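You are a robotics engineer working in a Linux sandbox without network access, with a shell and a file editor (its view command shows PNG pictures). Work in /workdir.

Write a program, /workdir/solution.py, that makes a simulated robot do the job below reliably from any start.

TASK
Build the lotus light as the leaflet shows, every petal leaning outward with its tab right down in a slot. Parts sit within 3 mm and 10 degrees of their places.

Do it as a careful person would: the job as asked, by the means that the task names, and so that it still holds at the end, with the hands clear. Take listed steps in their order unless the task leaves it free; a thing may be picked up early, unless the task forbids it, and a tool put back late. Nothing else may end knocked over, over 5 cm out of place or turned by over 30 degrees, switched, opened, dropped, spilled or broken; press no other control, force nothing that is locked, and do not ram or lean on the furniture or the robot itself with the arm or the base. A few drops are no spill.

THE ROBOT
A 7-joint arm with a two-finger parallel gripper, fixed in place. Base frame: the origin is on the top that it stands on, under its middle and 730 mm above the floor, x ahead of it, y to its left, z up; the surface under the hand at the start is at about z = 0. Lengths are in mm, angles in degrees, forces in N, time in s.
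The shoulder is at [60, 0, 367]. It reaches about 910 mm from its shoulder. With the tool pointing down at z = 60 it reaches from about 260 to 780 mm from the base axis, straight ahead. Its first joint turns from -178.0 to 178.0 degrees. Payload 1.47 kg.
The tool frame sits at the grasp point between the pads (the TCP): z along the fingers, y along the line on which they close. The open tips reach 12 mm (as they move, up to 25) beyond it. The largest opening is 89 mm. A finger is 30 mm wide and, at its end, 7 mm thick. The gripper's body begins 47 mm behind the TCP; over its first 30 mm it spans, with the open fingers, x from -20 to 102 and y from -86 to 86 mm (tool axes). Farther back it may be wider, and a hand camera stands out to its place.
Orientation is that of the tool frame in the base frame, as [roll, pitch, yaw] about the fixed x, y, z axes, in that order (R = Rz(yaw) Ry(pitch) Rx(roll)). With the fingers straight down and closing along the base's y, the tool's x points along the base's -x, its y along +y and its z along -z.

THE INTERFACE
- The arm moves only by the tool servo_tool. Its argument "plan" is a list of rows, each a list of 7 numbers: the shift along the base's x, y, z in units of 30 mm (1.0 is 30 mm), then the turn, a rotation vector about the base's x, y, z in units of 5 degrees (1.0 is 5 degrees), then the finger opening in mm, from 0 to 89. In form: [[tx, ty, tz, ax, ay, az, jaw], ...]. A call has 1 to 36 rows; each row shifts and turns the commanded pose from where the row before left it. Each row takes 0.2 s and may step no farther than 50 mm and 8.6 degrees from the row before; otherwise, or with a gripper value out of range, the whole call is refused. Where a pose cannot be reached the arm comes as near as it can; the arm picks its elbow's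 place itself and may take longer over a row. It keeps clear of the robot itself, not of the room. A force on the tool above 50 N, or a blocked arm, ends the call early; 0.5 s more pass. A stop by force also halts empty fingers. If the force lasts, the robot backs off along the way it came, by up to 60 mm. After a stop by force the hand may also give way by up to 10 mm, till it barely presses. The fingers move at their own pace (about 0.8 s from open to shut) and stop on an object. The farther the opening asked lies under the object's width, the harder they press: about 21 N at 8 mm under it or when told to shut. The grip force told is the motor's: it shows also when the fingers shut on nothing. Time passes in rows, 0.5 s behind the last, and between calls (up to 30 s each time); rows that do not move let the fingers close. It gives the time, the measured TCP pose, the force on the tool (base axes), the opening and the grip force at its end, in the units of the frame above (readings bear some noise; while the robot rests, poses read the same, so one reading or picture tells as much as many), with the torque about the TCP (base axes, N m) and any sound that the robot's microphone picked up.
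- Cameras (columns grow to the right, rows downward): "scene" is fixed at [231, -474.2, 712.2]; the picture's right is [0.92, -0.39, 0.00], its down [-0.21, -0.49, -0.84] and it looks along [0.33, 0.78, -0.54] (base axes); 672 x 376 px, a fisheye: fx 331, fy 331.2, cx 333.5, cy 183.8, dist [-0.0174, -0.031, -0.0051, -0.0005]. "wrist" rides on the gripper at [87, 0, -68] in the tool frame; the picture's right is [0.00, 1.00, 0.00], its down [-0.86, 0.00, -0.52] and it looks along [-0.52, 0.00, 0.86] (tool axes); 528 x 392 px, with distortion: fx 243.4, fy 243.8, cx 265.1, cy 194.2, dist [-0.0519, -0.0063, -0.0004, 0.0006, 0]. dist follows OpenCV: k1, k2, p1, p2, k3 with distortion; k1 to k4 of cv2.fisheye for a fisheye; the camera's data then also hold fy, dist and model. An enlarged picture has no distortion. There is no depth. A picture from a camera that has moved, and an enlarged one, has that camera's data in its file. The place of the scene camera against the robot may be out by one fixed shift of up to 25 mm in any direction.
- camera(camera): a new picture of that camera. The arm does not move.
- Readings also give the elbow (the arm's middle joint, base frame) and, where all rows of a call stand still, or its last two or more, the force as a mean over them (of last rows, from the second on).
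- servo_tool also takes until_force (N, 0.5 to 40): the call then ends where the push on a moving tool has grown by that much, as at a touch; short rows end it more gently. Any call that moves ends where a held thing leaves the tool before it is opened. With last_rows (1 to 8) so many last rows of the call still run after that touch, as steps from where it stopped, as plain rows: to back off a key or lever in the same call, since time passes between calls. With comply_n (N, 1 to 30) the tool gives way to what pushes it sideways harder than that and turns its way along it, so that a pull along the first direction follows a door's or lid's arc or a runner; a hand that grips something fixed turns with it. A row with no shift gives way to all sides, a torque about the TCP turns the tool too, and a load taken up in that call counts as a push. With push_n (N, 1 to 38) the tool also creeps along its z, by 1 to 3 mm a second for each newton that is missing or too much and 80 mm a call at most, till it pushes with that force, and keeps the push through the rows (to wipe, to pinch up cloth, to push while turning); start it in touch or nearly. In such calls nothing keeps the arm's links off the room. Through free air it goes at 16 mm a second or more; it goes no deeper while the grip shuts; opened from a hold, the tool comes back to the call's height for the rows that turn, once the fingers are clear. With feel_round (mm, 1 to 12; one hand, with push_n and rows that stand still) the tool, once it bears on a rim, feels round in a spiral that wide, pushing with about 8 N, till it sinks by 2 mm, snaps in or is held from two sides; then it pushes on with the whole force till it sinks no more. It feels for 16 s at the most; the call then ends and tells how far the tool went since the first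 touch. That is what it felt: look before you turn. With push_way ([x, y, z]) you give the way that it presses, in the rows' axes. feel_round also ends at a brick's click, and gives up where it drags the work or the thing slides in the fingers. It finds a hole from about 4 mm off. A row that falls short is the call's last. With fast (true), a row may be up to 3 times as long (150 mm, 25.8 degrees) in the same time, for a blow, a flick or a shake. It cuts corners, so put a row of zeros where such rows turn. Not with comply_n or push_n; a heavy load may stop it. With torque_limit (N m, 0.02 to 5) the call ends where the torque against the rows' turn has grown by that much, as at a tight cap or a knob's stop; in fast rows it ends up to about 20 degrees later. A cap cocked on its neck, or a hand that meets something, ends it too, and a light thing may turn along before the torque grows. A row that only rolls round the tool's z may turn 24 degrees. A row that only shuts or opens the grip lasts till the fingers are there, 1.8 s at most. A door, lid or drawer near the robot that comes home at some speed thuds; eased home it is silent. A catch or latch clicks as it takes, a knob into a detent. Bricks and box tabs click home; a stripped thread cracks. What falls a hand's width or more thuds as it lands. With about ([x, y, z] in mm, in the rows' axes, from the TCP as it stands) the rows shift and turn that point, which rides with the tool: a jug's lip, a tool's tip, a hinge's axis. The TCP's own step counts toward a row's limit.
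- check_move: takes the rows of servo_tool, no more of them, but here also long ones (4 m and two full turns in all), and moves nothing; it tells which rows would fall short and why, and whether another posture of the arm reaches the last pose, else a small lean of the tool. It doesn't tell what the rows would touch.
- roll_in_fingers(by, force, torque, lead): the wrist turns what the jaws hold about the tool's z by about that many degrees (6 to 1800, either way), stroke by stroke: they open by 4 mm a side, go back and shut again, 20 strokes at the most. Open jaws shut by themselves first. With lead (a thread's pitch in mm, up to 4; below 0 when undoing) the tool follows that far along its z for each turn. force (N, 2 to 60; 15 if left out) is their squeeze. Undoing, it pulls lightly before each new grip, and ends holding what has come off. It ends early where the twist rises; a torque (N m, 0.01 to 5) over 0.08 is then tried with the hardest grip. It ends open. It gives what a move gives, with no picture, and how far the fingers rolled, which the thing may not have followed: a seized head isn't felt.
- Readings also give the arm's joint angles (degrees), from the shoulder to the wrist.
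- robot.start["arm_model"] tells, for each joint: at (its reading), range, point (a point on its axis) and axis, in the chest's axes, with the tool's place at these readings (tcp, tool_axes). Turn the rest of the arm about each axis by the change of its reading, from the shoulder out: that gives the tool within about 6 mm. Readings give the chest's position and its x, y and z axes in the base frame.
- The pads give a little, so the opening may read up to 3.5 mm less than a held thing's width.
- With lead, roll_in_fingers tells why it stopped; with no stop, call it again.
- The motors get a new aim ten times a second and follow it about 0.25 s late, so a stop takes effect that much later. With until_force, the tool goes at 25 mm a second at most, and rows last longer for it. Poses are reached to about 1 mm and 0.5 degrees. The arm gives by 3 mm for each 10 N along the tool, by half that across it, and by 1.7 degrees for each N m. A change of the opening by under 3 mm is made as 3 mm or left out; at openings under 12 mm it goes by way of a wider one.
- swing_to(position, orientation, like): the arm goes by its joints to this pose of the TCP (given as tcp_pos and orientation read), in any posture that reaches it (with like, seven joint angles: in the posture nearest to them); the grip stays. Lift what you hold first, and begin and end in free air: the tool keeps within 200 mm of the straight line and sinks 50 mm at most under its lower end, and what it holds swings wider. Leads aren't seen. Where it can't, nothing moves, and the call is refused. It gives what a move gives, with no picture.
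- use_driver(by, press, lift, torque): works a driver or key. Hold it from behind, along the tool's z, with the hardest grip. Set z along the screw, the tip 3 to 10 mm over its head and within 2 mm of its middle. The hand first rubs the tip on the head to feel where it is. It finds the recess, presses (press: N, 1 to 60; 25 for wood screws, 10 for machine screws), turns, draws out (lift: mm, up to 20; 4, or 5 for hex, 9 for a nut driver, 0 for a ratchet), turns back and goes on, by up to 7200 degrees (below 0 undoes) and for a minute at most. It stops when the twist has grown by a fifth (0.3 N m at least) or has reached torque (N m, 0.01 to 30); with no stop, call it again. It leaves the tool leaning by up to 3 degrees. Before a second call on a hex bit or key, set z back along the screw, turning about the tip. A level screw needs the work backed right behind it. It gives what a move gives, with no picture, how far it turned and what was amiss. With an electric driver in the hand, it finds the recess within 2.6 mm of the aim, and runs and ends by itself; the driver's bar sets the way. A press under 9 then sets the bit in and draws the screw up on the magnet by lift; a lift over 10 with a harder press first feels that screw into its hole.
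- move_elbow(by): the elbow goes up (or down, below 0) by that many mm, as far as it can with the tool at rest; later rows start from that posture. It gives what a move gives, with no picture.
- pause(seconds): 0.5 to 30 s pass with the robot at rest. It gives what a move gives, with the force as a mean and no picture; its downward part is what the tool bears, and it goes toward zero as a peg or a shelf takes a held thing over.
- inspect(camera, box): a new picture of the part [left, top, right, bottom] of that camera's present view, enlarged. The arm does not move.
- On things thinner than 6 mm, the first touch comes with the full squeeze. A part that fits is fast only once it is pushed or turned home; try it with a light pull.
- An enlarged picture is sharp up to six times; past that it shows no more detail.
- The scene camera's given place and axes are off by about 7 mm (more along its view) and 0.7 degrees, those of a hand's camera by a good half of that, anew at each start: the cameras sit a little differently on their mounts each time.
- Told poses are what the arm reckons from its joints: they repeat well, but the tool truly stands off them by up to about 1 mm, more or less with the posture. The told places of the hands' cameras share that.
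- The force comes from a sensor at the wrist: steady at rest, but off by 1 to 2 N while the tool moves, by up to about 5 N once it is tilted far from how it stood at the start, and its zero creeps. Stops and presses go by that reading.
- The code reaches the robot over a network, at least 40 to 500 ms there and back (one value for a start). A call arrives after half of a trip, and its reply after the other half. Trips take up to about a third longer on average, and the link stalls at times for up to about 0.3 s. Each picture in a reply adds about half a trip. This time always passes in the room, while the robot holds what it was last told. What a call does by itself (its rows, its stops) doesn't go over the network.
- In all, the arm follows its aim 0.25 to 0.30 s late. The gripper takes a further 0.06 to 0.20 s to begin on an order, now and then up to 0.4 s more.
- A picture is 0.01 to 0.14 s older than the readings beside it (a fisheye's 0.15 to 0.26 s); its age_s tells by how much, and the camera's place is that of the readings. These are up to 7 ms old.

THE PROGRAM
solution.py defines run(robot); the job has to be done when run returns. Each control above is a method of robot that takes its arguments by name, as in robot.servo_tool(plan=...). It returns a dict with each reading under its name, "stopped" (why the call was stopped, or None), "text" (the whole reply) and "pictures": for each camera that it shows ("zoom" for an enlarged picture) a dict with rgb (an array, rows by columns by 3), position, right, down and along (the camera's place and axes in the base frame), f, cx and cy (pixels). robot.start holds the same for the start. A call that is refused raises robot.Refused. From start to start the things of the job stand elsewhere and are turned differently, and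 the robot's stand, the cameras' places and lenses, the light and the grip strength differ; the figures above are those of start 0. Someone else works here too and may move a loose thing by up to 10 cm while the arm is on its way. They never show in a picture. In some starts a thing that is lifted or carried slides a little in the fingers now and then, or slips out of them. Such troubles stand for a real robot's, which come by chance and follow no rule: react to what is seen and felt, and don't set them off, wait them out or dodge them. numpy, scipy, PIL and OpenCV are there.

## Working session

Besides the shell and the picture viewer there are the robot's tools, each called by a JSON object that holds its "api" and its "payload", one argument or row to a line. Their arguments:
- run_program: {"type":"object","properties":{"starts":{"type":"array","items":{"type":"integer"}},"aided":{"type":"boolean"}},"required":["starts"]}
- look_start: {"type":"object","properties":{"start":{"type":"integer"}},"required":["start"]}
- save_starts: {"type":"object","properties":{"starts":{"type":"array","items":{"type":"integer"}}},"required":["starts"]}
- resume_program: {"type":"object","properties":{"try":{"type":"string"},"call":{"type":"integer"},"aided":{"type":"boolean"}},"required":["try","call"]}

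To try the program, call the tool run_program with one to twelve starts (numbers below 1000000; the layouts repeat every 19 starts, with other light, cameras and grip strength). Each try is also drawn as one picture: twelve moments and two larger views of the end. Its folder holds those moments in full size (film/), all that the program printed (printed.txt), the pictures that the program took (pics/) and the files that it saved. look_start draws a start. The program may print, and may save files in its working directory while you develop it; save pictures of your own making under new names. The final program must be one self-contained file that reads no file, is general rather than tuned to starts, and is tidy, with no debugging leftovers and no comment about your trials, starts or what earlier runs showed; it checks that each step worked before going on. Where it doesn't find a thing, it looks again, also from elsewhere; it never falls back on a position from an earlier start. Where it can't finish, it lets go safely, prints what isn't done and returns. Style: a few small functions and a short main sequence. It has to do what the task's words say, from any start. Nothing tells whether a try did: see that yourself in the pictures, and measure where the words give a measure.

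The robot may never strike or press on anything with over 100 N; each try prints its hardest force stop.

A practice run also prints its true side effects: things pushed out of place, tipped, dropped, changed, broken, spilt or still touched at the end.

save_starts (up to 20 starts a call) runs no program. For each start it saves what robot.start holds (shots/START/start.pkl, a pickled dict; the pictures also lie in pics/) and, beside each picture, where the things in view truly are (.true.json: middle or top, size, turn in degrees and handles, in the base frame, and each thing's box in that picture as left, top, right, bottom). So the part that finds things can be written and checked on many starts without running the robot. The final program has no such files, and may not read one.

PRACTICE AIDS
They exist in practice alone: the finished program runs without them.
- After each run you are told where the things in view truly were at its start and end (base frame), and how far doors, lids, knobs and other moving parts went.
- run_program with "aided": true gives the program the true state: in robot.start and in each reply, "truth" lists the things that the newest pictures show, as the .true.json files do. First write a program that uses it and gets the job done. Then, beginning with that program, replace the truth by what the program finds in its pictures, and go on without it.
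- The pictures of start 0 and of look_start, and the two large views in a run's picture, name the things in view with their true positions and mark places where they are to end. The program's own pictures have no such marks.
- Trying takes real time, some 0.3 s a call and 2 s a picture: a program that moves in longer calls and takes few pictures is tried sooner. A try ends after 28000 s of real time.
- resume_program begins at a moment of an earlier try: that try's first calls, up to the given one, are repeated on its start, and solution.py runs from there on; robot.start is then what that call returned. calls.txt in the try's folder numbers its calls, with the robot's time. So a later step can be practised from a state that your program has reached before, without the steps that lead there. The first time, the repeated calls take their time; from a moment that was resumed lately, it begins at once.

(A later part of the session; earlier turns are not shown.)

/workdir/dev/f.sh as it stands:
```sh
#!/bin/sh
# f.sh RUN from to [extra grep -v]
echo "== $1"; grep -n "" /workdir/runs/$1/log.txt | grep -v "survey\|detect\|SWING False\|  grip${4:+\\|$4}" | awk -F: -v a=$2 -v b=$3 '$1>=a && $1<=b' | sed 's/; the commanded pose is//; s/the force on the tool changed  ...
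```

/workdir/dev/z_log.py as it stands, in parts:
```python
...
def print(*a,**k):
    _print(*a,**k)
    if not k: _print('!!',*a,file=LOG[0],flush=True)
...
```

```bash
cd /workdir; sh dev/f.sh 038_start19 268 348 "photo\|  base"; sh dev/f.sh 038_start19 488 503 "photo\|  base";  sh dev/f.sh 038_start19 578 600 "photo\|  base"; sh dev/f.sh 038_start19 745 775 "photo\|  base\|sits"
```

```text
== 038_start19
268: move 389.60 short by [0.15 0.18 2.25] 
271: held [-1.78 0.12 2.61]<[ 3.8 -1.4 3.9] 0.80 53.60 9.20
273: foot [-3.31 1.6 7.82]<[ 2.8 -0.3 4.1] [0.20 -0.40 -0.60]
276: held [-0.03 0.06 -0.02]<[-0. 0.2 0.2] 0.76 53.60 9.40
278: foot [-0.97 -2.07 4.21]<[-2.6 1.2 0.5] [0.00 -0.30 -0.50]
281: held [ 0.03 -0.09 -0.02]<[ 0.1 0. -0. ] 0.75 53.60 9.20
283: foot [-1.15 -0.26 3.67]<[-0.2 1.5 0.2] [-0.20 -0.50 -0.60]
284: move 397.00 short by [-0.54 1.06 4.49] stopped in row 4: force
287: held [-0.54 -0.16 0.45]<[0.3 1.4 0.1] 0.75 53.60 9.30
289: foot [-1.11 0.11 1.54]<[0.1 2.8 0.4] [-0.40 0.20 -0.30]
292: held [-0.31 0.09 0.36]<[-0.2 0.7 0. ] 0.76 53.10 9.50
294: foot [-0.9 0.31 3.1 ]<[ 0.1 0.5 -0. ] [-0.10 -1.10 -0.60]
297: held [-0.29 -0.01 0.34]<[ 0. 0.7 -0. ] 0.76 53.10 8.70
299: foot [-0.1 -0.25 3.19]<[ 0.1 0.5 -0. ] [-0.10 -0.50 -0.10]
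300: move 403.10 short by [0.04 0.84 6.2 ] stopped in row 3: force
303: held [-0.82 0.01 0.74]<[0.1 1.7 0.1] 0.73 53.10 9.00
305: foot [-0.91 -0.49 3.26]<[0.2 2.2 0. ] [-0.20 -0.30 -0.50]
308: held [ 0.03 -0.08 0.05]<[ 0. -0. -0.] 0.74 53.10 9.30
310: foot [-0.29 -0.66 2.7 ]<[ 0.3 -0.2 0.1] [0.00 -0.40 -0.50]
311: move 408.10 short by [-0.41 0.49 5.08] stopped in row 4: force
314: held [-0.42 -0.17 0.5 ]<[ 0.2 0.9 -0.1] 0.71 53.10 9.10
316: foot [-0.16 0.08 1.14]<[0.5 0.7 0.1] [-0.40 0.20 -0.20]
319: held [-0.51 0.25 0.44]<[-0. 1.1 0.3] 0.74 53.10 9.00
321: foot [-1.39 0.55 3.2 ]<[-0. 1.1 0.3] [-0.10 -0.30 -0.50]
324: held [-0.21 0.03 0.31]<[-0.1 0.5 0. ] 0.77 53.10 8.70
326: foot [-0.99 -0.56 3.16]<[-0. 0.5 0.1] [-0.30 -0.30 0.30]
329: held [-0.06 0.03 0.14]<[0. 0.2 0.1] 0.77 53.10 8.90
331: foot [-0.12 0.19 3.21]<[0. 0.1 0.2] [-0.40 -0.80 0.10]
332: move 416.00 short by [-0.27 0.61 6.68] stopped in row 3: force
335: held [-1.34 0.02 1.57]<[0.2 3.1 0.2] 0.82 53.10 8.60
337: foot [-1.61 0.23 4.17]<[0.2 3.1 0.4] [0.10 -0.50 -0.50]
338:!! Looking again: the pink petal did not go into its seat.
341: held [ 0.28 -0.13 -0.98]<[ 0.7 -1.3 0.1] 0.65 53.10 8.80
342: leg [ 94. -74. -65. 167. 112. -71. -14.] [ -1. -10. 0. 135. -15. -55. -82.] z 189.00 737.00 lean 118 len 882.00 592.00
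344: reach 1 True [ -55. -18. 33. 160. -144. -38. -148.]
345:place pink petal [25.6 -3.15 31.37]<[ 164.6 -6.9 -170.7] True True
347:!! Looking again: the pink petal has left the fingers.
== 038_start19
489: foot [-2.58 0.09 -2.69]<[-0.8 3.7 -0.7] [-0.80 0.10 -0.30]
492: held [ 1.8 0.02 -1.01]<[ 0.4 -3.6 0.3] 0.78 47.60 3.10
494: foot [2.23 0.29 1.62]<[ 0.2 -3.3 0.4] [-0.40 -0.10 -0.50]
497: held [-0.03 0.03 0.04]<[ 0.1 -0.3 0.1] 0.78 47.60 2.10
499: foot [0.33 0.49 2.72]<[-0.2 -0.2 0.1] [-0.50 -0.10 -0.30]
500: move 659.40 short by [0.32 0.05 4.88] stopped in row 3: force
502:!! Looking again: the pink petal has left the fingers.
== 038_start19
580: sits pink petal [0.26 0.06 0.18]<[0.3 0.8 0.2] 0.87
581:PICK white petal [ -8.46 -332.33 22.69]<[-92.5 -4.7 -2.8] hold 0 [-5. 0. 14.62]<[ 0. -5. 0.] lean 2.77 65.12
582: reach 1 True [-77. 40. 34. 91. 153. -59. 60.]
584: seen [ 0.22 0.17 -0.04]<[-0. -0.3 -0.1] 0.05
585:!! Looking again: the white petal is no longer where it was.
== 038_start19
748:PICK white petal [ 33.1 -232.97 22.18]<[-92.5 -0. -1.2] hold 0 [ 6. 0. 14.62]<[0. 0. 0.] lean 1.17 84.82
749: reach 1 True [ -98. 6. 53. 138. -8. 40. -126.]
751: seen [1.57 1.21 0.43]<[ 0.2 0.1 -0.5] 0.09
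752:!! Looking again: the white petal is no longer where it was.
759:PICK white petal [ 34.76 -232.21 22.04]<[-88.5 0.2 0.2] hold 0 [-0. 0. 14.62]<[ 0. -15. 0.] lean 15.21 88.05
760: reach 1 True [ -84. 12. 36. 128. 3. 54. -141.]
762: seen [-1.25 0.93 0.41]<[-0.9 1. -0.6] 0.83
764: seen [-1.04 1. 0.53]<[-1.2 1.6 -0.7] 0.78
765: closed 34.50 4.20 [0.20 -0.30 2.00]
768: held [-0.51 -0.01 -1.33]<[ 0.3 1. -0.3] 0.84 34.00 3.80
769: leg [ -83. 14. 34. 126. 4. 55. -140.] [ -80. -13. 30. 158. -146. -38. 63.] z 189.00 243.00 lean 37 len 523.00 241.00
772: reach 1 True [ -81. -13. 31. 158. -146. -38. 63.]
773:place white petal [ 0.66 -0.01 46.28]<[179.8 13.9 179.6] True True
```

```bash
cd /workdir; sh dev/f.sh 038_start19 222 268 "photo\|  base"; sh dev/f.sh 038_start19 455 490 "photo\|  base"; grep -n "^photo" runs/038_start19/log.txt | awk -F'[: ]' '$1==583 || $1==750 || $1==270 || $1==334|| $1==491'
```

```text
== 038_start19
223: seen [ 0.9 0.94 -0.62]<[0. 0.3 0.4] 0.81
224: closed 55.70 21.40 [-0.70 -2.90 1.30]
225: closed 55.90 14.40 [-0.10 -2.40 2.00]
226: closed 55.90 14.20 [0.00 -1.30 1.70]
229: held [-0.6 -0.06 0.33]<[0.3 1.2 0.2] 0.81 55.90 14.80
230: leg [ 80. -13. -50. 152. -13. 37. -47.] [ 79. -21. -64. 152. 153. -41. -69.] z 187.00 253.00 lean 40 len 527.00 195.00
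233: reach 1 True [ 80. -22. -64. 152. 152. -41. -67.]
234:place pink petal [19.19 -0.09 38.61]<[ 179.7 -1.5 -179.8] True True
237: held [-0.32 -0.77 0.51]<[ 7.7 -2.7 4.8] 0.78 55.20 12.40
242: held [-0.04 0. 0.2 ]<[ 0. 0.1 -0. ] 0.89 54.70 12.20
244: foot [ 0.04 0.59 11.8 ]<[ 0.3 -0. 0.1] [-0.10 -0.50 -0.30]
247: held [-0.07 0.01 0.06]<[0.2 0.2 0.2] 0.80 54.70 12.20
249: foot [0.25 0.65 2.52]<[0.4 0.1 0.3] [0.10 -0.50 -0.30]
252: held [-1.03 0.09 0.8 ]<[-0.2 2.1 -0. ] 0.77 54.70 12.50
254: foot [-1.32 0.29 -1.75]<[-0.2 1.7 0.1] [0.00 -0.50 -0.40]
255: move 384.60 short by [-0.15 -0.07 10.95] [out of reach, approached as far as the arm can: row 2 (row 2: joint 1 at its end (1 is at the shoulder); short by 5.0 mm an
258: held [-0.15 -0.01 0.24]<[-0.1 0.4 -0.1] 0.77 54.70 12.80
260: foot [-1.27 0.49 -3.86]<[-0.4 1.4 0.2] [0.10 -0.60 -0.60]
261: move 386.40 short by [0.12 0.26 8.03] 
264: held [ 0.77 -0.26 -1.07]<[ 1.1 -1.7 -1. ] 0.67 52.00 7.70
266: foot [ 0.47 2.09 -8.11]<[-0.3 -0.4 -0.5] [-1.00 1.00 2.60]
267: move 388.30 short by [-0.23 -0.14 3.52] 
268: move 389.60 short by [0.15 0.18 2.25] 
== 038_start19
456: held [-0.04 0.04 0.13]<[ 1.2 -0.1 0.6] 0.81 47.60 2.80
458: foot [ 0.84 0.98 11.1 ]<[1.1 0.1 0.4] [-0.50 -0.20 -0.20]
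461: held [-0.16 -0.02 0.21]<[0.3 0.1 0.2] 0.74 47.60 2.50
463: foot [-0.26 1.31 2.9 ]<[0.1 0.4 0.1] [-0.50 -0.10 -0.40]
466: held [-0. -0.04 -0.03]<[-0.1 -0.4 -0.1] 0.76 47.60 2.20
468: foot [ 0.65 -0.32 2.66]<[ 0. -0.4 -0.2] [-0.50 -0.10 -0.20]
469: move 646.40 short by [-0.29 0.06 4.86] stopped in row 3: force
472: held [-0.7 0.02 0.61]<[-0.1 1.1 -0. ] 0.73 47.60 3.30
474: foot [-0.16 -0.29 1.42]<[-0.1 0.8 -0.2] [-0.50 0.10 -0.50]
477: held [-0.12 -0.01 0.1 ]<[ 0. -0.1 0. ] 0.76 47.60 3.10
479: foot [-0.68 0.86 2.31]<[-0.1 0. 0. ] [-0.40 -0.10 -0.30]
482: held [ 0.04 -0.02 0.01]<[-0.2 -0.3 -0.1] 0.74 47.60 3.20
484: foot [-0.21 -0.6 2.42]<[-0.2 -0.2 -0.1] [-0.30 -0.10 -0.40]
487: held [-1.72 -0.17 0.98]<[-0.7 3.6 -0.8] 0.70 47.60 2.50
489: foot [-2.58 0.09 -2.69]<[-0.8 3.7 -0.7] [-0.80 0.10 -0.30]
270:photo 68 389.60 [266.8  18.6  82.3]<[ -81.    -0.7 -175.8]
334:photo 80 416.00 [260.6  21.   76.6]<[ -81.9    7.2 -172.7]
491:photo 115 656.00 [223.2 -54.8  89. ]<[   4.8   25.1 -179.1]
583:photo 136 817.90 [ 308.7 -380.6  189.8]<[  86.    -0.2 -177. ]
750:photo 174 1014.00 [ 351.3 -297.6  189.4]<[  86.6    0.1 -178.7]
```

```bash
cd /workdir; cat dev/v.py | head -30; python dev/v.py 038_start19 136,174,80,111,115 ro 4 2>&1 | tail -3
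```

```text
from vis import *
run=sys.argv[1]; ids=[]
for a in sys.argv[2].split(','):
    a=a.split('-'); ids+=range(int(a[0]),int(a[-1])+1)
mode=sys.argv[3] if len(sys.argv)>3 else 'o'; tiles=[]; d0=glob.glob(f'/workdir/runs/{run}*')[0]
for i in ids:
    v=loadv(f'{d0}/v{i:03d}.pkl'); d=v.d
    try: n=pickle.load(open(f'{d0}/v{i+1:03d}.pkl','rb'))
    except Exception: n=d
    if 'r' in mode: tiles.append(label(bgr(v),i))
    if 'o' in mode:
        items=[(NAMES[k],T) for k,T in d['things']]+([(BASE,n['base'])] if n['base'] is not None else [])
        im=draw(v,items); h=n['held'] or d['held']
        if h and d['held']: im=draw(v,[(NAMES[h[0]],v.hand@h[1])],im,min(1,(v.width+1)/NAMES[h[0]].width))
        tiles.append(label(im,i))
    if 'c' in mode: tiles.append(cmap(v))
    if 'f' in mode: tiles.append(np.uint8(255*np.dstack([v.colours['cream'],v.colours['flame'],v.colours['flame']])))
n=int(sys.argv[4]) if len(sys.argv)>4 else 3
sheet(tiles,n,k=min(1,3.3/n))
```

View /tmp/m1.png

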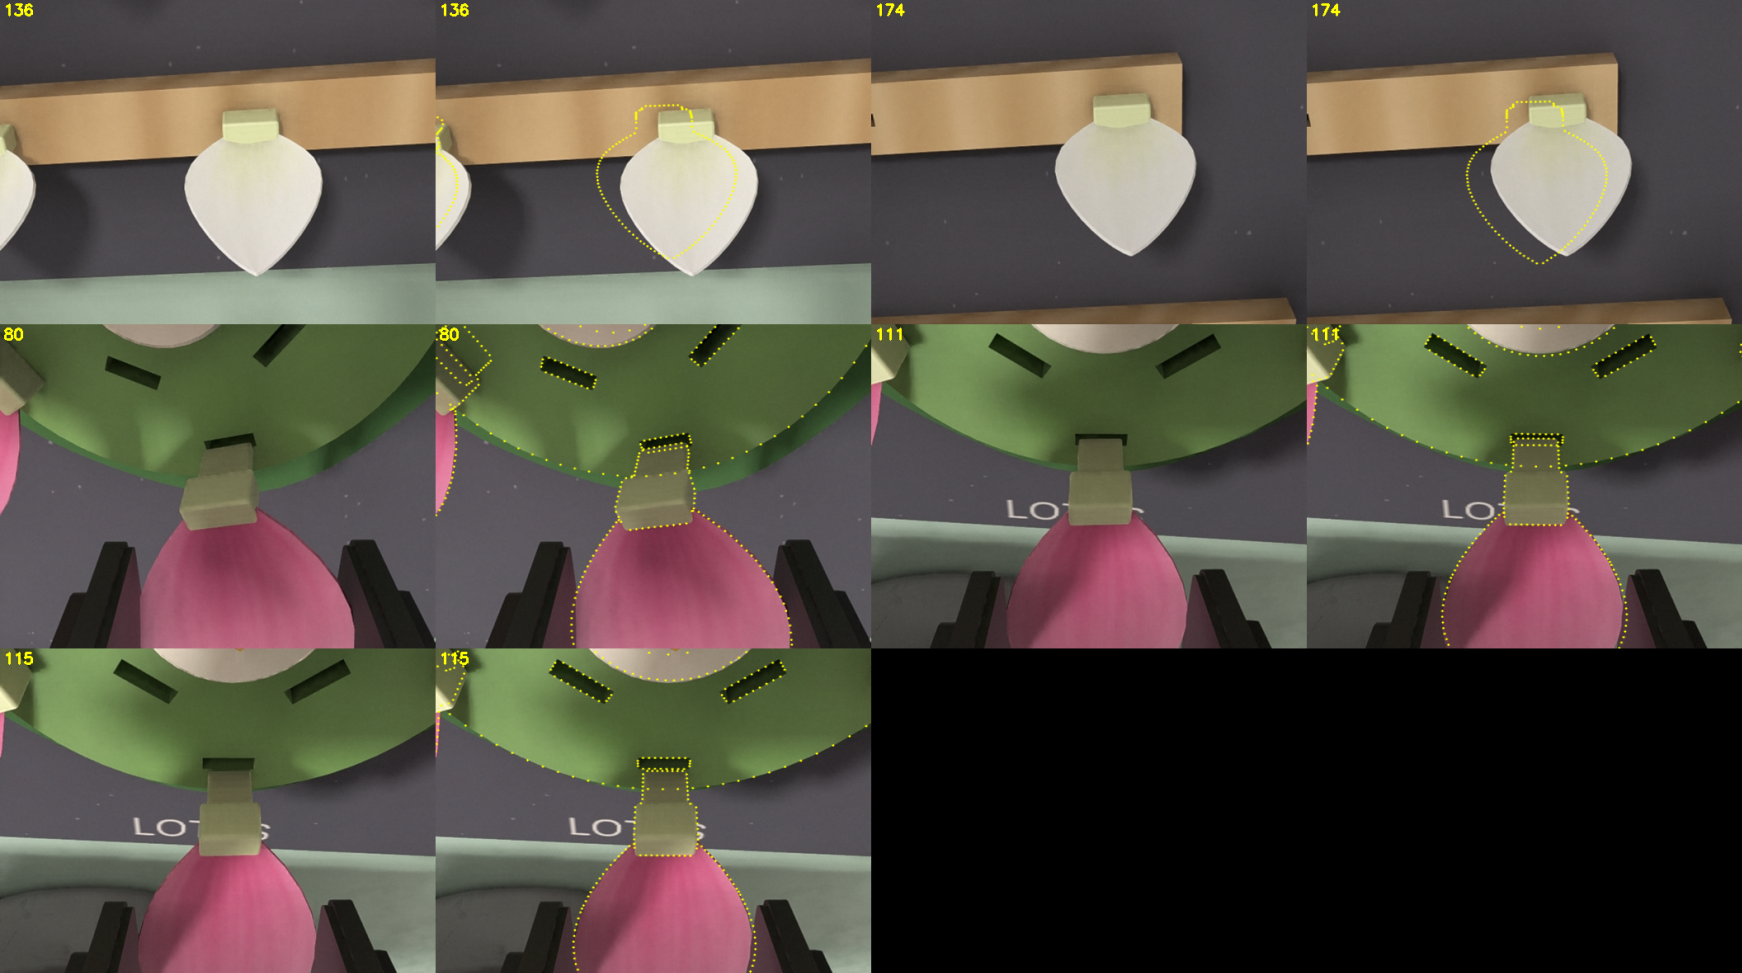

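```bash
cd /workdir/dev; cat > t44.py <<'E'
import sys,re,glob,numpy as np
num=lambda s:[float(x) for x in re.findall(r'-?\d+\.?\d*',s)]
rows=[]
for run in sys.argv[1:]:
  for d in sorted(glob.glob(f'/workdir/runs/{run}*')):
    cur=None
    for i,l in enumerate(open(d+'/log.txt'),1):
        if l.startswith('place') and l.strip().endswith('True True'):
            n=num(l); cur=dict(d=d[-11:],i=i,name=l.split()[1],ang=n[4],feet=[],stops=0,w=0,f=0,pos=n[:3],end=None); rows.append(cur)
        elif cur and l.startswith('  foot'): cur['feet'].append(num(l)[:6])
        elif cur and l.startswith('  held'): n=num(l); cur['w'],cur['f']=n[-2:]
        elif cur and l.startswith('  home'): cur['end']='ok'; cur['home']=num(l)[:6]; cur=None
        elif cur and l.startswith('!!'): cur['end']=l[18:70].strip(); cur=None
for r in sorted(rows,key=lambda r:(r['name'],r['f']>8,r['ang'])):
    if r['name']=='tea': continue
    z=[f[2] for f in r['feet']]; ups=sum(1 for a,b in zip(z,z[1:]) if b>1.8 and a<1.8)
    ins=[f for f in r['feet'] if -6<f[2]<-2.5]
    print(r['d'],r['i'],r['name'][0],r['ang'],'w',r['w'],r['f'],'n',len(z),'ups',ups,'in',ins[-1][:3] if ins else None,'home',r.get('home',[0]*5)[:3],'' if r['end']=='ok' else r['end'])
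E
python t44.py 038 | awk '{$2="";print}' | sed 's/038_start//; s/, /,/g'
```

```text
20  p -31.5 w 50.4 7.6 n 4 ups 0 in [-1.31,0.26,-2.78] home [0,0,0] the pink petal has slid in the fingers.
25  p -30.9 w 47.7 2.7 n 0 ups 0 in None home [0,0,0] the base was not where it had been.
25  p -30.6 w 47.7 2.9 n 4 ups 0 in [-1.55,-0.14,-3.12] home [-1.23,0.7,1.18]
23  p -25.9 w 48.0 2.7 n 5 ups 0 in [-1.69,-0.36,-3.05] home [-0.76,0.26,1.3]
20  p -21.4 w 47.6 2.5 n 5 ups 0 in [-1.38,0.13,-3.74] home [-0.6,0.34,1.08]
27  p -21.4 w 47.2 3.1 n 4 ups 0 in [-1.37,-0.36,-2.69] home [-1.19,0.32,1.41]
19  p -20.7 w 48.3 4.0 n 5 ups 0 in [-1.68,0.14,-3.04] home [-0.97,-0.29,1.39]
19  p -19.1 w 47.6 2.1 n 9 ups 2 in [-2.58,0.09,-2.69] home [0,0,0] the pink petal has left the fingers.
20  p -16.2 w 48.0 1.9 n 4 ups 0 in [-1.19,-0.3,-2.65] home [-0.37,-0.09,1.32]
23  p -16.0 w 48.0 2.4 n 4 ups 0 in [-1.44,0.13,-2.92] home [-0.75,-0.41,1.41]
20  p -15.9 w 47.6 2.5 n 5 ups 0 in [-1.55,-0.02,-3.48] home [-1.31,-0.03,1.51]
22  p -15.8 w 47.7 2.9 n 4 ups 0 in [-1.59,0.36,-2.93] home [-0.44,0.7,1.26]
25  p -10.9 w 47.2 2.8 n 14 ups 2 in [-0.95,1.14,-3.2] home [-1.0,-0.44,1.3]
22  p -10.3 w 47.7 2.5 n 4 ups 0 in [-1.69,0.33,-3.34] home [-0.42,0.33,1.11]
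19  p -6.9 w 0 0 n 0 ups 0 in None home [0,0,0] the pink petal has left the fingers.
27  p -4.8 w 48.4 2.8 n 4 ups 0 in [-1.57,0.29,-3.38] home [-0.15,0.32,0.65]
20  p -1.4 w 0 0 n 0 ups 0 in None home [0,0,0] the pink petal has left the fingers.
25  p -1.3 w 0 0 n 0 ups 0 in None home [0,0,0] the pink petal has left the fingers.
20  p -1.2 w 49.2 2.2 n 4 ups 0 in [-0.55,0.69,-3.85] home [0.31,0.01,0.29]
26  p -0.8 w 47.9 2.0 n 5 ups 0 in [-1.57,0.35,-2.56] home [0.21,0.01,0.14]
28  p -0.4 w 49.5 1.6 n 4 ups 0 in [-1.04,0.03,-3.32] home [0.1,-1.09,0.74]
26  p -0.2 w 49.3 2.2 n 4 ups 0 in [-0.89,-0.11,-3.32] home [0.33,-0.4,0.23]
22  p -0.1 w 48.0 2.4 n 4 ups 0 in [-1.28,-0.13,-3.43] home [-0.72,0.21,1.4]
28  p 0.5 w 48.0 2.1 n 5 ups 0 in [-1.02,0.32,-2.83] home [-0.01,-0.74,0.85]
20  p 2.1 w 50.0 7.0 n 3 ups 0 in [-1.21,0.27,-3.03] home [0,0,0] the pink petal could not be made out in the fingers.
24  p 3.3 w 48.6 2.5 n 4 ups 0 in [-1.02,-0.21,-3.24] home [-0.68,0.64,1.05]
26  p 3.3 w 47.9 2.3 n 4 ups 0 in [-1.38,0.1,-2.83] home [-0.58,-0.9,1.12]
21  p 3.4 w 48.9 2.9 n 4 ups 0 in [-1.09,0.34,-3.44] home [0.28,-0.35,0.32]
24  p 3.7 w 49.0 2.1 n 4 ups 0 in [-0.99,0.3,-4.59] home [-0.31,0.15,0.94]
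26  p 4.1 w 48.2 2.4 n 4 ups 0 in [-1.17,0.14,-2.89] home [-0.44,0.62,1.02]
28  p 4.1 w 48.0 2.3 n 5 ups 0 in [-0.63,-0.24,-3.5] home [-0.14,0.61,0.3]
25  p 4.4 w 49.1 1.9 n 5 ups 0 in [-1.12,0.03,-3.39] home [-0.37,-0.02,0.76]
21  p 4.5 w 48.1 2.5 n 4 ups 0 in [-1.14,-0.03,-3.64] home [-0.18,1.28,0.82]
24  p 5.2 w 49.0 2.1 n 4 ups 0 in [-0.96,0.04,-3.12] home [-0.53,0.28,1.12]
27  p 8.0 w 48.4 2.6 n 4 ups 0 in [-0.55,0.26,-4.02] home [-0.08,0.54,0.33]
27  p 8.0 w 47.6 2.9 n 5 ups 0 in [-0.71,0.15,-3.49] home [-0.27,0.09,0.46]
21  p 9.0 w 48.1 2.7 n 4 ups 0 in [-0.28,0.21,-3.68] home [-0.15,-0.06,0.44]
27  p 9.8 w 48.4 2.5 n 4 ups 0 in [-0.96,-0.3,-3.48] home [-0.25,-0.14,0.81]
19  p 10.1 w 48.1 2.8 n 4 ups 0 in [-0.09,-0.09,-4.57] home [0.03,0.14,0.11]
23  p 16.1 w 48.0 2.5 n 4 ups 0 in [-0.24,0.09,-4.17] home [-0.21,0.5,0.07]
24  p 26.1 w 45.6 3.4 n 4 ups 0 in [0.47,0.04,-5.16] home [0.01,-0.14,-0.21]
20  p -34.8 w 55.2 24.1 n 1 ups 0 in None home [0,0,0] the pink petal has slid in the fingers.
20  p -34.7 w 55.2 25.1 n 1 ups 0 in None home [0,0,0] the pink petal has slid in the fingers.
21  p -25.8 w 55.9 27.8 n 5 ups 0 in None home [-0.33,0.13,1.23]
25  p -21.2 w 50.8 8.5 n 5 ups 0 in [-1.09,0.06,-2.99] home [-2.01,-0.87,1.7]
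24  p -16.3 w 55.5 22.9 n 0 ups 0 in None home [0,0,0] the base was not where it had been.
24  p -16.1 w 55.5 23.0 n 5 ups 0 in [-1.53,0.18,-4.47] home [-1.54,-0.01,1.66]
24  p -10.1 w 55.5 22.9 n 13 ups 4 in [-1.4,-0.38,-3.4] home [0,0,0] the pink petal did not go into its seat.
28  p -4.6 w 56.0 24.6 n 5 ups 0 in [-0.74,0.08,-2.85] home [0.07,-0.23,0.73]
22  p -4.4 w 52.8 9.7 n 7 ups 0 in None home [-1.51,0.07,1.95]
26  p -1.8 w 56.2 16.7 n 4 ups 0 in [-0.71,0.29,-3.36] home [-0.11,0.19,0.92]
19  p -1.5 w 53.1 8.6 n 18 ups 3 in [-1.27,0.49,-3.86] home [0,0,0] the pink petal did not go into its seat.
20  p -1.4 w 56.0 16.0 n 0 ups 0 in None home [0,0,0] the pink petal could not be brought over its seat.
28  p -1.0 w 56.0 24.0 n 4 ups 0 in [-1.06,-0.04,-3.16] home [-0.18,0.23,0.42]
20  p -0.7 w 55.6 23.3 n 4 ups 0 in [-1.42,-0.23,-2.81] home [-0.92,0.14,1.45]
19  p -0.4 w 55.2 12.7 n 4 ups 0 in [-0.76,-0.03,-3.8] home [-0.3,0.11,0.92]
25  p -0.2 w 56.1 18.9 n 4 ups 0 in [-0.86,0.35,-3.51] home [-0.33,0.12,0.76]
21  p 2.4 w 55.6 27.2 n 4 ups 0 in [-0.74,0.29,-4.0] home [-0.62,0.07,1.09]
23  p 2.5 w 55.9 16.7 n 4 ups 0 in [-0.83,0.17,-3.06] home [-0.4,-0.28,0.8]
22  p 3.6 w 56.1 14.5 n 5 ups 0 in [-0.79,-0.3,-3.67] home [-0.55,-0.16,0.71]
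19  p 3.9 w 55.9 15.3 n 4 ups 0 in [-1.39,0.34,-3.03] home [-0.41,0.07,1.0]
23  p 3.9 w 55.9 16.6 n 12 ups 4 in [-0.13,-0.29,-3.52] home [-0.51,-0.22,1.44]
19  p 5.7 w 55.9 14.1 n 4 ups 0 in [-0.98,-0.42,-3.07] home [-0.82,0.21,1.39]
25  p 7.8 w 56.1 19.1 n 4 ups 0 in [-0.45,-0.1,-3.37] home [-0.51,0.03,1.13]
20  w -16.1 w 34.4 3.9 n 6 ups 0 in [0.28,-0.38,-3.65] home [1.35,-0.21,0.15]
23  w -16.0 w 34.0 4.3 n 4 ups 0 in [0.08,-0.33,-4.2] home [0.67,-0.14,-0.07]
20  w -15.7 w 34.0 4.1 n 4 ups 0 in [-1.0,-0.03,-4.05] home [-0.62,-0.21,0.59]
23  w -15.5 w 34.4 4.2 n 6 ups 0 in [-1.36,0.34,-4.07] home [0.52,0.3,0.31]
19  w -15.3 w 34.0 3.8 n 4 ups 0 in [-1.4,-0.26,-3.78] home [-0.4,-0.09,1.44]
21  w -15.1 w 34.1 3.8 n 4 ups 0 in [-1.41,-0.42,-4.04] home [-0.18,-0.32,1.27]
26  w -14.8 w 33.8 3.9 n 4 ups 0 in [-0.99,0.13,-3.66] home [-0.28,-0.09,0.16]
24  w -14.4 w 33.4 4.2 n 18 ups 3 in [2.26,-0.45,-4.26] home [0,0,0] the white petal did not go into its seat.
24  w -12.8 w 33.4 4.0 n 17 ups 3 in [0.7,-0.38,-4.76] home [0,0,0] the white petal did not go into its seat.
22  w -12.7 w 34.5 3.2 n 5 ups 0 in [-0.78,0.14,-4.22] home [-0.3,-0.75,-0.0]
27  w -5.6 w 34.8 3.1 n 4 ups 0 in [-0.89,-0.32,-3.89] home [-0.24,-0.44,0.54]
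20  w -4.0 w 34.0 4.2 n 4 ups 0 in [-0.12,-0.73,-4.15] home [-0.39,-0.67,0.4]
19  w -2.5 w 34.5 2.5 n 5 ups 1 in [-0.01,0.94,-4.04] home [0.7,-0.1,0.56]
21  w -2.3 w 33.5 4.1 n 4 ups 0 in [-0.86,-0.22,-3.66] home [-0.29,-0.5,0.35]
24  w -2.2 w 33.8 3.8 n 4 ups 0 in [-0.25,0.81,-4.2] home [-0.78,0.35,0.86]
19  w -2.1 w 34.5 3.4 n 4 ups 0 in [-0.67,-0.14,-4.0] home [-0.51,-0.09,0.35]
27  w -2.1 w 34.4 3.7 n 4 ups 0 in [-0.19,0.54,-3.79] home [0.43,-0.03,-0.51]
21  w -1.9 w 34.1 3.5 n 5 ups 0 in [-0.41,0.18,-4.16] home [0.1,-0.62,-0.37]
25  w -1.9 w 34.0 3.3 n 4 ups 0 in [0.4,0.17,-4.75] home [0.79,-0.29,-0.46]
28  w -1.7 w 33.5 3.6 n 4 ups 0 in [0.09,-0.58,-4.19] home [0.31,0.19,-0.35]
19  w -1.6 w 34.0 4.0 n 4 ups 0 in [-0.21,0.06,-4.18] home [-0.04,-0.68,-0.06]
21  w -1.6 w 33.5 3.8 n 4 ups 0 in [-0.33,0.48,-4.64] home [0.26,0.89,0.07]
28  w -1.5 w 34.0 4.2 n 4 ups 0 in [0.02,0.25,-4.09] home [0.27,-0.26,0.06]
20  w -1.4 w 34.0 3.6 n 4 ups 0 in [0.05,-0.12,-3.94] home [0.04,-0.55,-0.25]
27  w -1.3 w 34.0 3.4 n 4 ups 0 in [-0.28,0.41,-4.27] home [0.16,-0.05,-0.18]
28  w -1.3 w 34.0 3.7 n 4 ups 0 in [-0.07,0.09,-4.15] home [0.63,0.1,-0.29]
28  w -1.3 w 33.5 4.2 n 5 ups 0 in [-0.17,-0.38,-4.88] home [-0.31,0.59,-0.68]
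27  w -1.1 w 34.4 3.1 n 4 ups 0 in [-0.5,-0.2,-2.92] home [-0.16,0.39,0.27]
22  w -0.9 w 33.9 4.1 n 4 ups 0 in [-0.44,0.16,-3.86] home [-0.03,-0.18,0.19]
26  w -0.9 w 34.6 3.8 n 4 ups 0 in [0.13,-0.15,-4.17] home [0.1,0.53,-0.34]
23  w -0.8 w 35.5 2.7 n 4 ups 0 in [-0.72,0.96,-3.42] home [-0.21,-0.26,-0.01]
23  w -0.7 w 34.0 3.8 n 4 ups 0 in [0.34,-0.23,-3.6] home [0.05,-0.05,-0.11]
24  w -0.7 w 33.8 3.4 n 4 ups 0 in [0.18,-0.38,-4.46] home [0.2,-0.04,0.23]
25  w -0.7 w 34.4 3.1 n 4 ups 0 in [-0.63,0.07,-3.61] home [-0.56,-0.07,0.33]
28  w -0.7 w 34.0 4.1 n 4 ups 0 in [-0.72,0.36,-3.59] home [-0.32,-0.49,0.24]
24  w -0.4 w 33.4 4.1 n 4 ups 0 in [0.19,-0.05,-4.34] home [0.21,-0.19,0.14]
22  w -0.2 w 33.9 3.7 n 4 ups 0 in [-0.28,-0.18,-3.48] home [0.37,0.38,0.04]
23  w 0.0 w 34.4 4.2 n 5 ups 0 in [0.17,-0.64,-3.76] home [0.25,0.49,-0.37]
26  w -0.0 w 33.8 3.4 n 4 ups 0 in [0.26,0.19,-3.47] home [0.13,-0.22,-0.21]
22  w 0.1 w 33.9 3.4 n 6 ups 1 in [0.39,0.14,-3.53] home [0.04,-0.35,0.09]
25  w 0.1 w 34.0 3.6 n 4 ups 0 in [-0.29,0.04,-3.98] home [-0.35,0.15,1.48]
27  w 2.1 w 34.0 3.9 n 4 ups 0 in [-0.16,-0.42,-3.67] home [-0.04,-0.23,0.31]
21  w 3.6 w 34.1 3.2 n 4 ups 0 in [-0.82,0.14,-4.17] home [-0.05,-0.15,-0.12]
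22  w 3.8 w 34.5 3.8 n 4 ups 0 in [0.26,-0.03,-4.53] home [0.16,-0.11,-0.45]
26  w 3.8 w 33.8 3.4 n 4 ups 0 in [0.37,-0.53,-4.8] home [0.47,-0.21,-0.66]
26  w 3.9 w 34.6 3.5 n 4 ups 0 in [-0.08,0.19,-4.1] home [0.38,-0.17,-0.83]
24  w 4.1 w 33.4 4.3 n 4 ups 0 in None home [0,0,0] the white petal has left the fingers.
20  w 4.5 w 34.4 3.7 n 4 ups 0 in [0.21,-0.72,-3.71] home [-0.08,0.25,-0.15]
25  w 4.8 w 33.6 4.2 n 4 ups 0 in [0.32,0.02,-3.98] home [0.15,0.24,-0.08]
19  w 13.9 w 34.0 3.3 n 4 ups 0 in [0.91,-0.06,-3.67] home [0.57,0.08,-1.32]
24  w -7.5 w 42.2 22.2 n 9 ups 1 in [-0.87,-0.25,-3.59] home [-1.8,-0.2,1.79]
25  w -0.0 w 40.3 21.4 n 14 ups 2 in [-0.08,-1.03,-4.08] home [0.26,0.21,0.97]
```

```bash
cd /workdir/dev; cat >> t44.py <<'E'
print('FIT')
for name in ('pink','white'):
  for rigid in (0,1):
    D=np.array([[r['ang'],r['w']]+[f for f in r['feet'] if -6<f[2]<-2.3][-1][:3]+r['home'][:3] for r in rows if r['name']==name and r['end']=='ok' and (r['f']>8)==rigid and any(-6<f[2]<-2.3 for f in r['feet']) and abs(r['ang'])<40])
    A=np.c_[np.ones(len(D)),D[:,0]]
    for k,n in ((2,'in x'),(3,'in y'),(5,'home x'),(7,'home z')):
        c=np.linalg.lstsq(A,D[:,k],rcond=None)[0]; print('FIT',name,rigid,len(D),n,c.round(3),'sd',(D[:,k]-A@c).std().round(2))
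E
python t44.py 033 034 035 036 037 038 | grep FIT
```

```text
FIT
FIT pink 0 58 in x [-0.962  0.027] sd 0.33
FIT pink 0 58 in y [0.07  0.002] sd 0.33
FIT pink 0 58 home x [-0.262  0.018] sd 0.34
FIT pink 0 58 home z [ 0.724 -0.028] sd 0.31
FIT pink 1 26 in x [-0.949  0.012] sd 0.38
FIT pink 1 26 in y [-0.007  0.008] sd 0.26
FIT pink 1 26 home x [-0.519  0.024] sd 0.5
FIT pink 1 26 home z [ 1.021 -0.021] sd 0.42
FIT white 0 66 in x [-0.162  0.045] sd 0.47
FIT white 0 66 in y [ 0.021 -0.004] sd 0.39
FIT white 0 66 home x [ 0.064 -0.   ] sd 0.43
FIT white 0 66 home z [-0.048 -0.046] sd 0.44
FIT white 1 3 in x [-0.275  0.027] sd 0.28
FIT white 1 3 in y [-0.963 -0.077] sd 0.09
FIT white 1 3 home x [-0.005  0.169] sd 0.37
FIT white 1 3 home z [ 1.1   -0.057] sd 0.18
```

```bash
cd /workdir; sh dev/f.sh 038_start24 668 686 "photo\|  base"; sh dev/f.sh 038_start24 700 802 "photo\|  base\|sits"
```

```text
== 038_start24
670: held [-0.04 -0.16 0.22]<[-0.3 0.5 -0.4] 0.78 33.40 4.10
672: foot [ 0.24 -0.29 -13.86]<[-0.3 0.7 -0.4] [-0.70 0.10 -0.50]
673: home [ 0.21 -0.19 0.14]<[-0.3 0.7 -0.4] [-0.70 0.10 -0.50] 33.40 4.10
676: sits white petal [ 0.27 -0.12 0.16]<[-0. 0.4 -0.2] 0.89
677:PICK white petal [ 165.65 -325.55 7.7 ]<[147.5 65.6 8.8] hold 0 [-12. 0. 20.62]<[ 0. 40. 0.] lean 26.10 75.45
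678: reach 1 True [-79. 59. 33. 66. -34. 37. -3.]
680: seen [-1.03 -4.87 -1.91]<[ 0.8 1.2 -1.2] 0.87
682: seen [-0.86 -4.38 -2. ]<[ 1.3 1.2 -1.1] 0.88
683: closed 33.10 0.10 [-0.60 -0.80 2.30]
685:!! Looking again: the white petal has left the fingers.
== 038_start24
700: held [-0.61 2.6 -2.2 ]<[-3.1 3.1 3.9] 0.68 33.40 4.50
701: leg [ -47. 53. -23. 81. 108. 40. -111.] [-46. 8. -12. 130. 1. 55. -21.] z 185.00 191.00 lean 58 len 388.00 374.00
702: reach 1 True [-45. 8. -13. 130. 1. 55. -21.]
703:place white petal [ 0.54 2.46 47.94]<[-176.9 -12.8 -176.9] True True
706: held [-1.18 0.06 -0.09]<[-0.3 -5.7 0.3] 0.69 33.40 4.20
711: held [-0.86 -0.1 1.54]<[-3.2 1.9 0. ] 0.73 33.40 4.80
713: foot [-0.93 -1.1 13.4 ]<[-3.4 1.8 -0.1] [-0.50 0.50 -0.70]
716: held [-0.11 0.04 0.42]<[-0.2 0.3 -0. ] 0.63 33.40 4.10
718: foot [ 0.03 -0.22 2.72]<[-0.1 0.3 0. ] [-0.70 0.10 -0.50]
719: move 879.20 short by [-0.21 0.31 6.45] stopped in row 2: force
722: held [-0. -0.3 0.4]<[-0. 0. -0.6] 0.57 33.40 3.70
724: foot [ 0.01 -0.64 2.78]<[-0.2 0.3 -0.6] [-0.80 -0.10 -0.50]
727: held [-0.31 0.03 0.26]<[0.2 0.4 0.1] 0.60 33.40 3.90
729: foot [-0.44 0.47 2.95]<[ 0. 0.4 -0.1] [-0.60 0.20 -0.80]
732: held [ 4.91 0.09 -2.83]<[ -8.4 -13.8 -1.9] 0.60 33.40 4.20
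734: foot [ 8. -0.11 -6.83]<[ -8.3 -13.9 -1.7] [-0.60 0.40 -0.80]
737: held [-0.43 -0.06 0.22]<[-1.1 1. -0.2] 0.54 33.40 3.40
740: foot [-0.64 -0.03 2.4 ]<[-0.3 0.8 -0.4] [-0.60 0.20 -0.60]
741: move 889.10 short by [-0.57 -0.06 2.8 ] stopped in row 5: force
744: held [ 0.04 -0.05 -0.04]<[-1.1 -0.2 -0.5] 0.59 33.40 4.30
747: foot [ 0.26 -0.21 -1.42]<[-1.4 0. -0.6] [-0.60 0.10 -0.60]
748: move 890.80 short by [-0.22 0.5 13.42] stopped in row 2: force
751: held [-0.77 0.15 1.2 ]<[0.6 2.7 0.1] 0.60 33.40 4.50
753: foot [-0.93 -0.89 -0.91]<[-0.4 2.7 -0.6] [-0.40 0.40 -0.60]
756: held [-0.7 -0.02 0.39]<[0.6 1.8 0.3] 0.52 33.40 4.30
758: foot [-1.45 0.82 3.78]<[0.3 1.9 0.4] [-0.70 0.30 -0.80]
761: held [-2.21 0.16 -0.64]<[ 6.7 13.3 2.5] 0.58 33.40 4.00
763: foot [-4.68 1.22 1.94]<[ 6.3 13.3 2.9] [-0.80 -0.20 -0.50]
766: held [-0.04 -0.11 0.05]<[1. 0.5 0.2] 0.59 33.40 4.70
768: foot [-0.4 0.61 2.82]<[1.1 0.5 0.4] [-0.70 0.40 -0.90]
769: move 898.30 short by [-0.75 -0.1 2.41] stopped in row 5: force
772: held [ 1.24 -0.1 -0.27]<[ 0.1 -2. -0.4] 0.53 33.40 4.70
774: foot [ 2.52 0.59 -1.8 ]<[ 0.4 -2.1 -0.2] [-0.80 0.30 -0.30]
777: held [-0.69 0.22 0.22]<[0.4 2.7 0.7] 0.59 33.40 4.40
779: foot [-2.29 -0.25 3.58]<[0. 2.7 0.5] [-0.50 0.40 -1.10]
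782: held [-0.34 -0.1 0.12]<[ 0.4 0.9 -0.1] 0.57 33.40 4.00
784: foot [-0.5 -1.1 2.73]<[ 0.4 1.1 -0.4] [-0.70 0.20 -0.80]
787: held [ 0.01 -0.04 0. ]<[ 0.1 -0.9 0.1] 0.56 33.40 3.90
789: foot [-0.08 -0.09 2.88]<[ 0.1 -0.8 -0.1] [-0.70 0.40 -0.70]
792: held [ 0.77 -0.06 -0.31]<[-0.1 -1.1 -0.4] 0.54 33.40 3.90
794: foot [ 0.7 -0.38 -4.76]<[-0.1 -1.1 -0.2] [-1.20 0.50 -1.00]
795: move 907.60 short by [-0.17 0.3 -0.07] stopped in row 4: force
798: held [ 2.64 -0.04 0.9 ]<[ -6.3 -13.9 -0.9] 0.63 33.40 4.00
800: foot [ 6.4 -0.97 -14.2 ]<[ -6. -14.1 -1.1] [-1.30 0.30 -0.40]
801:!! Looking again: the white petal did not go into its seat.
```

```bash
cd /workdir; sh dev/f.sh 038_start24 686 700 "sits"; L=$(grep -n "^photo" runs/038_start24/log.txt | awk -F'[: ]' '$1==681||$1==699|| $1==705||$1==715 || $1==731|| $1==760 {print $3}' | paste -sd,); echo $L; python dev/v.py 038_start24 $L ro 4
```

```text
== 038_start24
686:photo 161 815.70 [ 473.6 -555.9 328.3]<[ 89.4 14.9 180. ]
687:photo 162 825.10 [ 391.5 -597.5 328.2]<[ 144.4 14.9 -179.9]
688:photo 163 827.40 [ 298.9 -668.8 292.3]<[-175.7 30. -179.9]
691:PICK white petal [ 171.92 -324.94 8.01]<[148.6 65.8 -2.8] hold 0 [-12. 0. 19.12]<[ 0. 10. 0.] lean 55.83 80.18
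692: reach 1 True [ -45. 54. -26. 80. 105. 39. -108.]
693:photo 164 840.50 [ 461.5 -657.5 190.5]<[ -31.5 -55.6 -177.8]
694: seen [-0.14 -1.65 -0.16]<[-0.6 1.3 -0.3] 0.86
695:photo 165 842.90 [ 461.8 -655.8 77.8]<[ -32.6 -57. -176.3]
696: seen [ 0.13 -0.74 -0.24]<[-1.1 2. -0.4] 0.92
697: closed 33.40 4.30 [0.20 -1.70 2.90]
699:photo 166 864.90 [ 461.1 -656.6 68.6]<[ -33.7 -57.9 -175.5]
700: held [-0.61 2.6 -2.2 ]<[-3.1 3.1 3.9] 0.68 33.40 4.50
160,166,167,170,173,178
```

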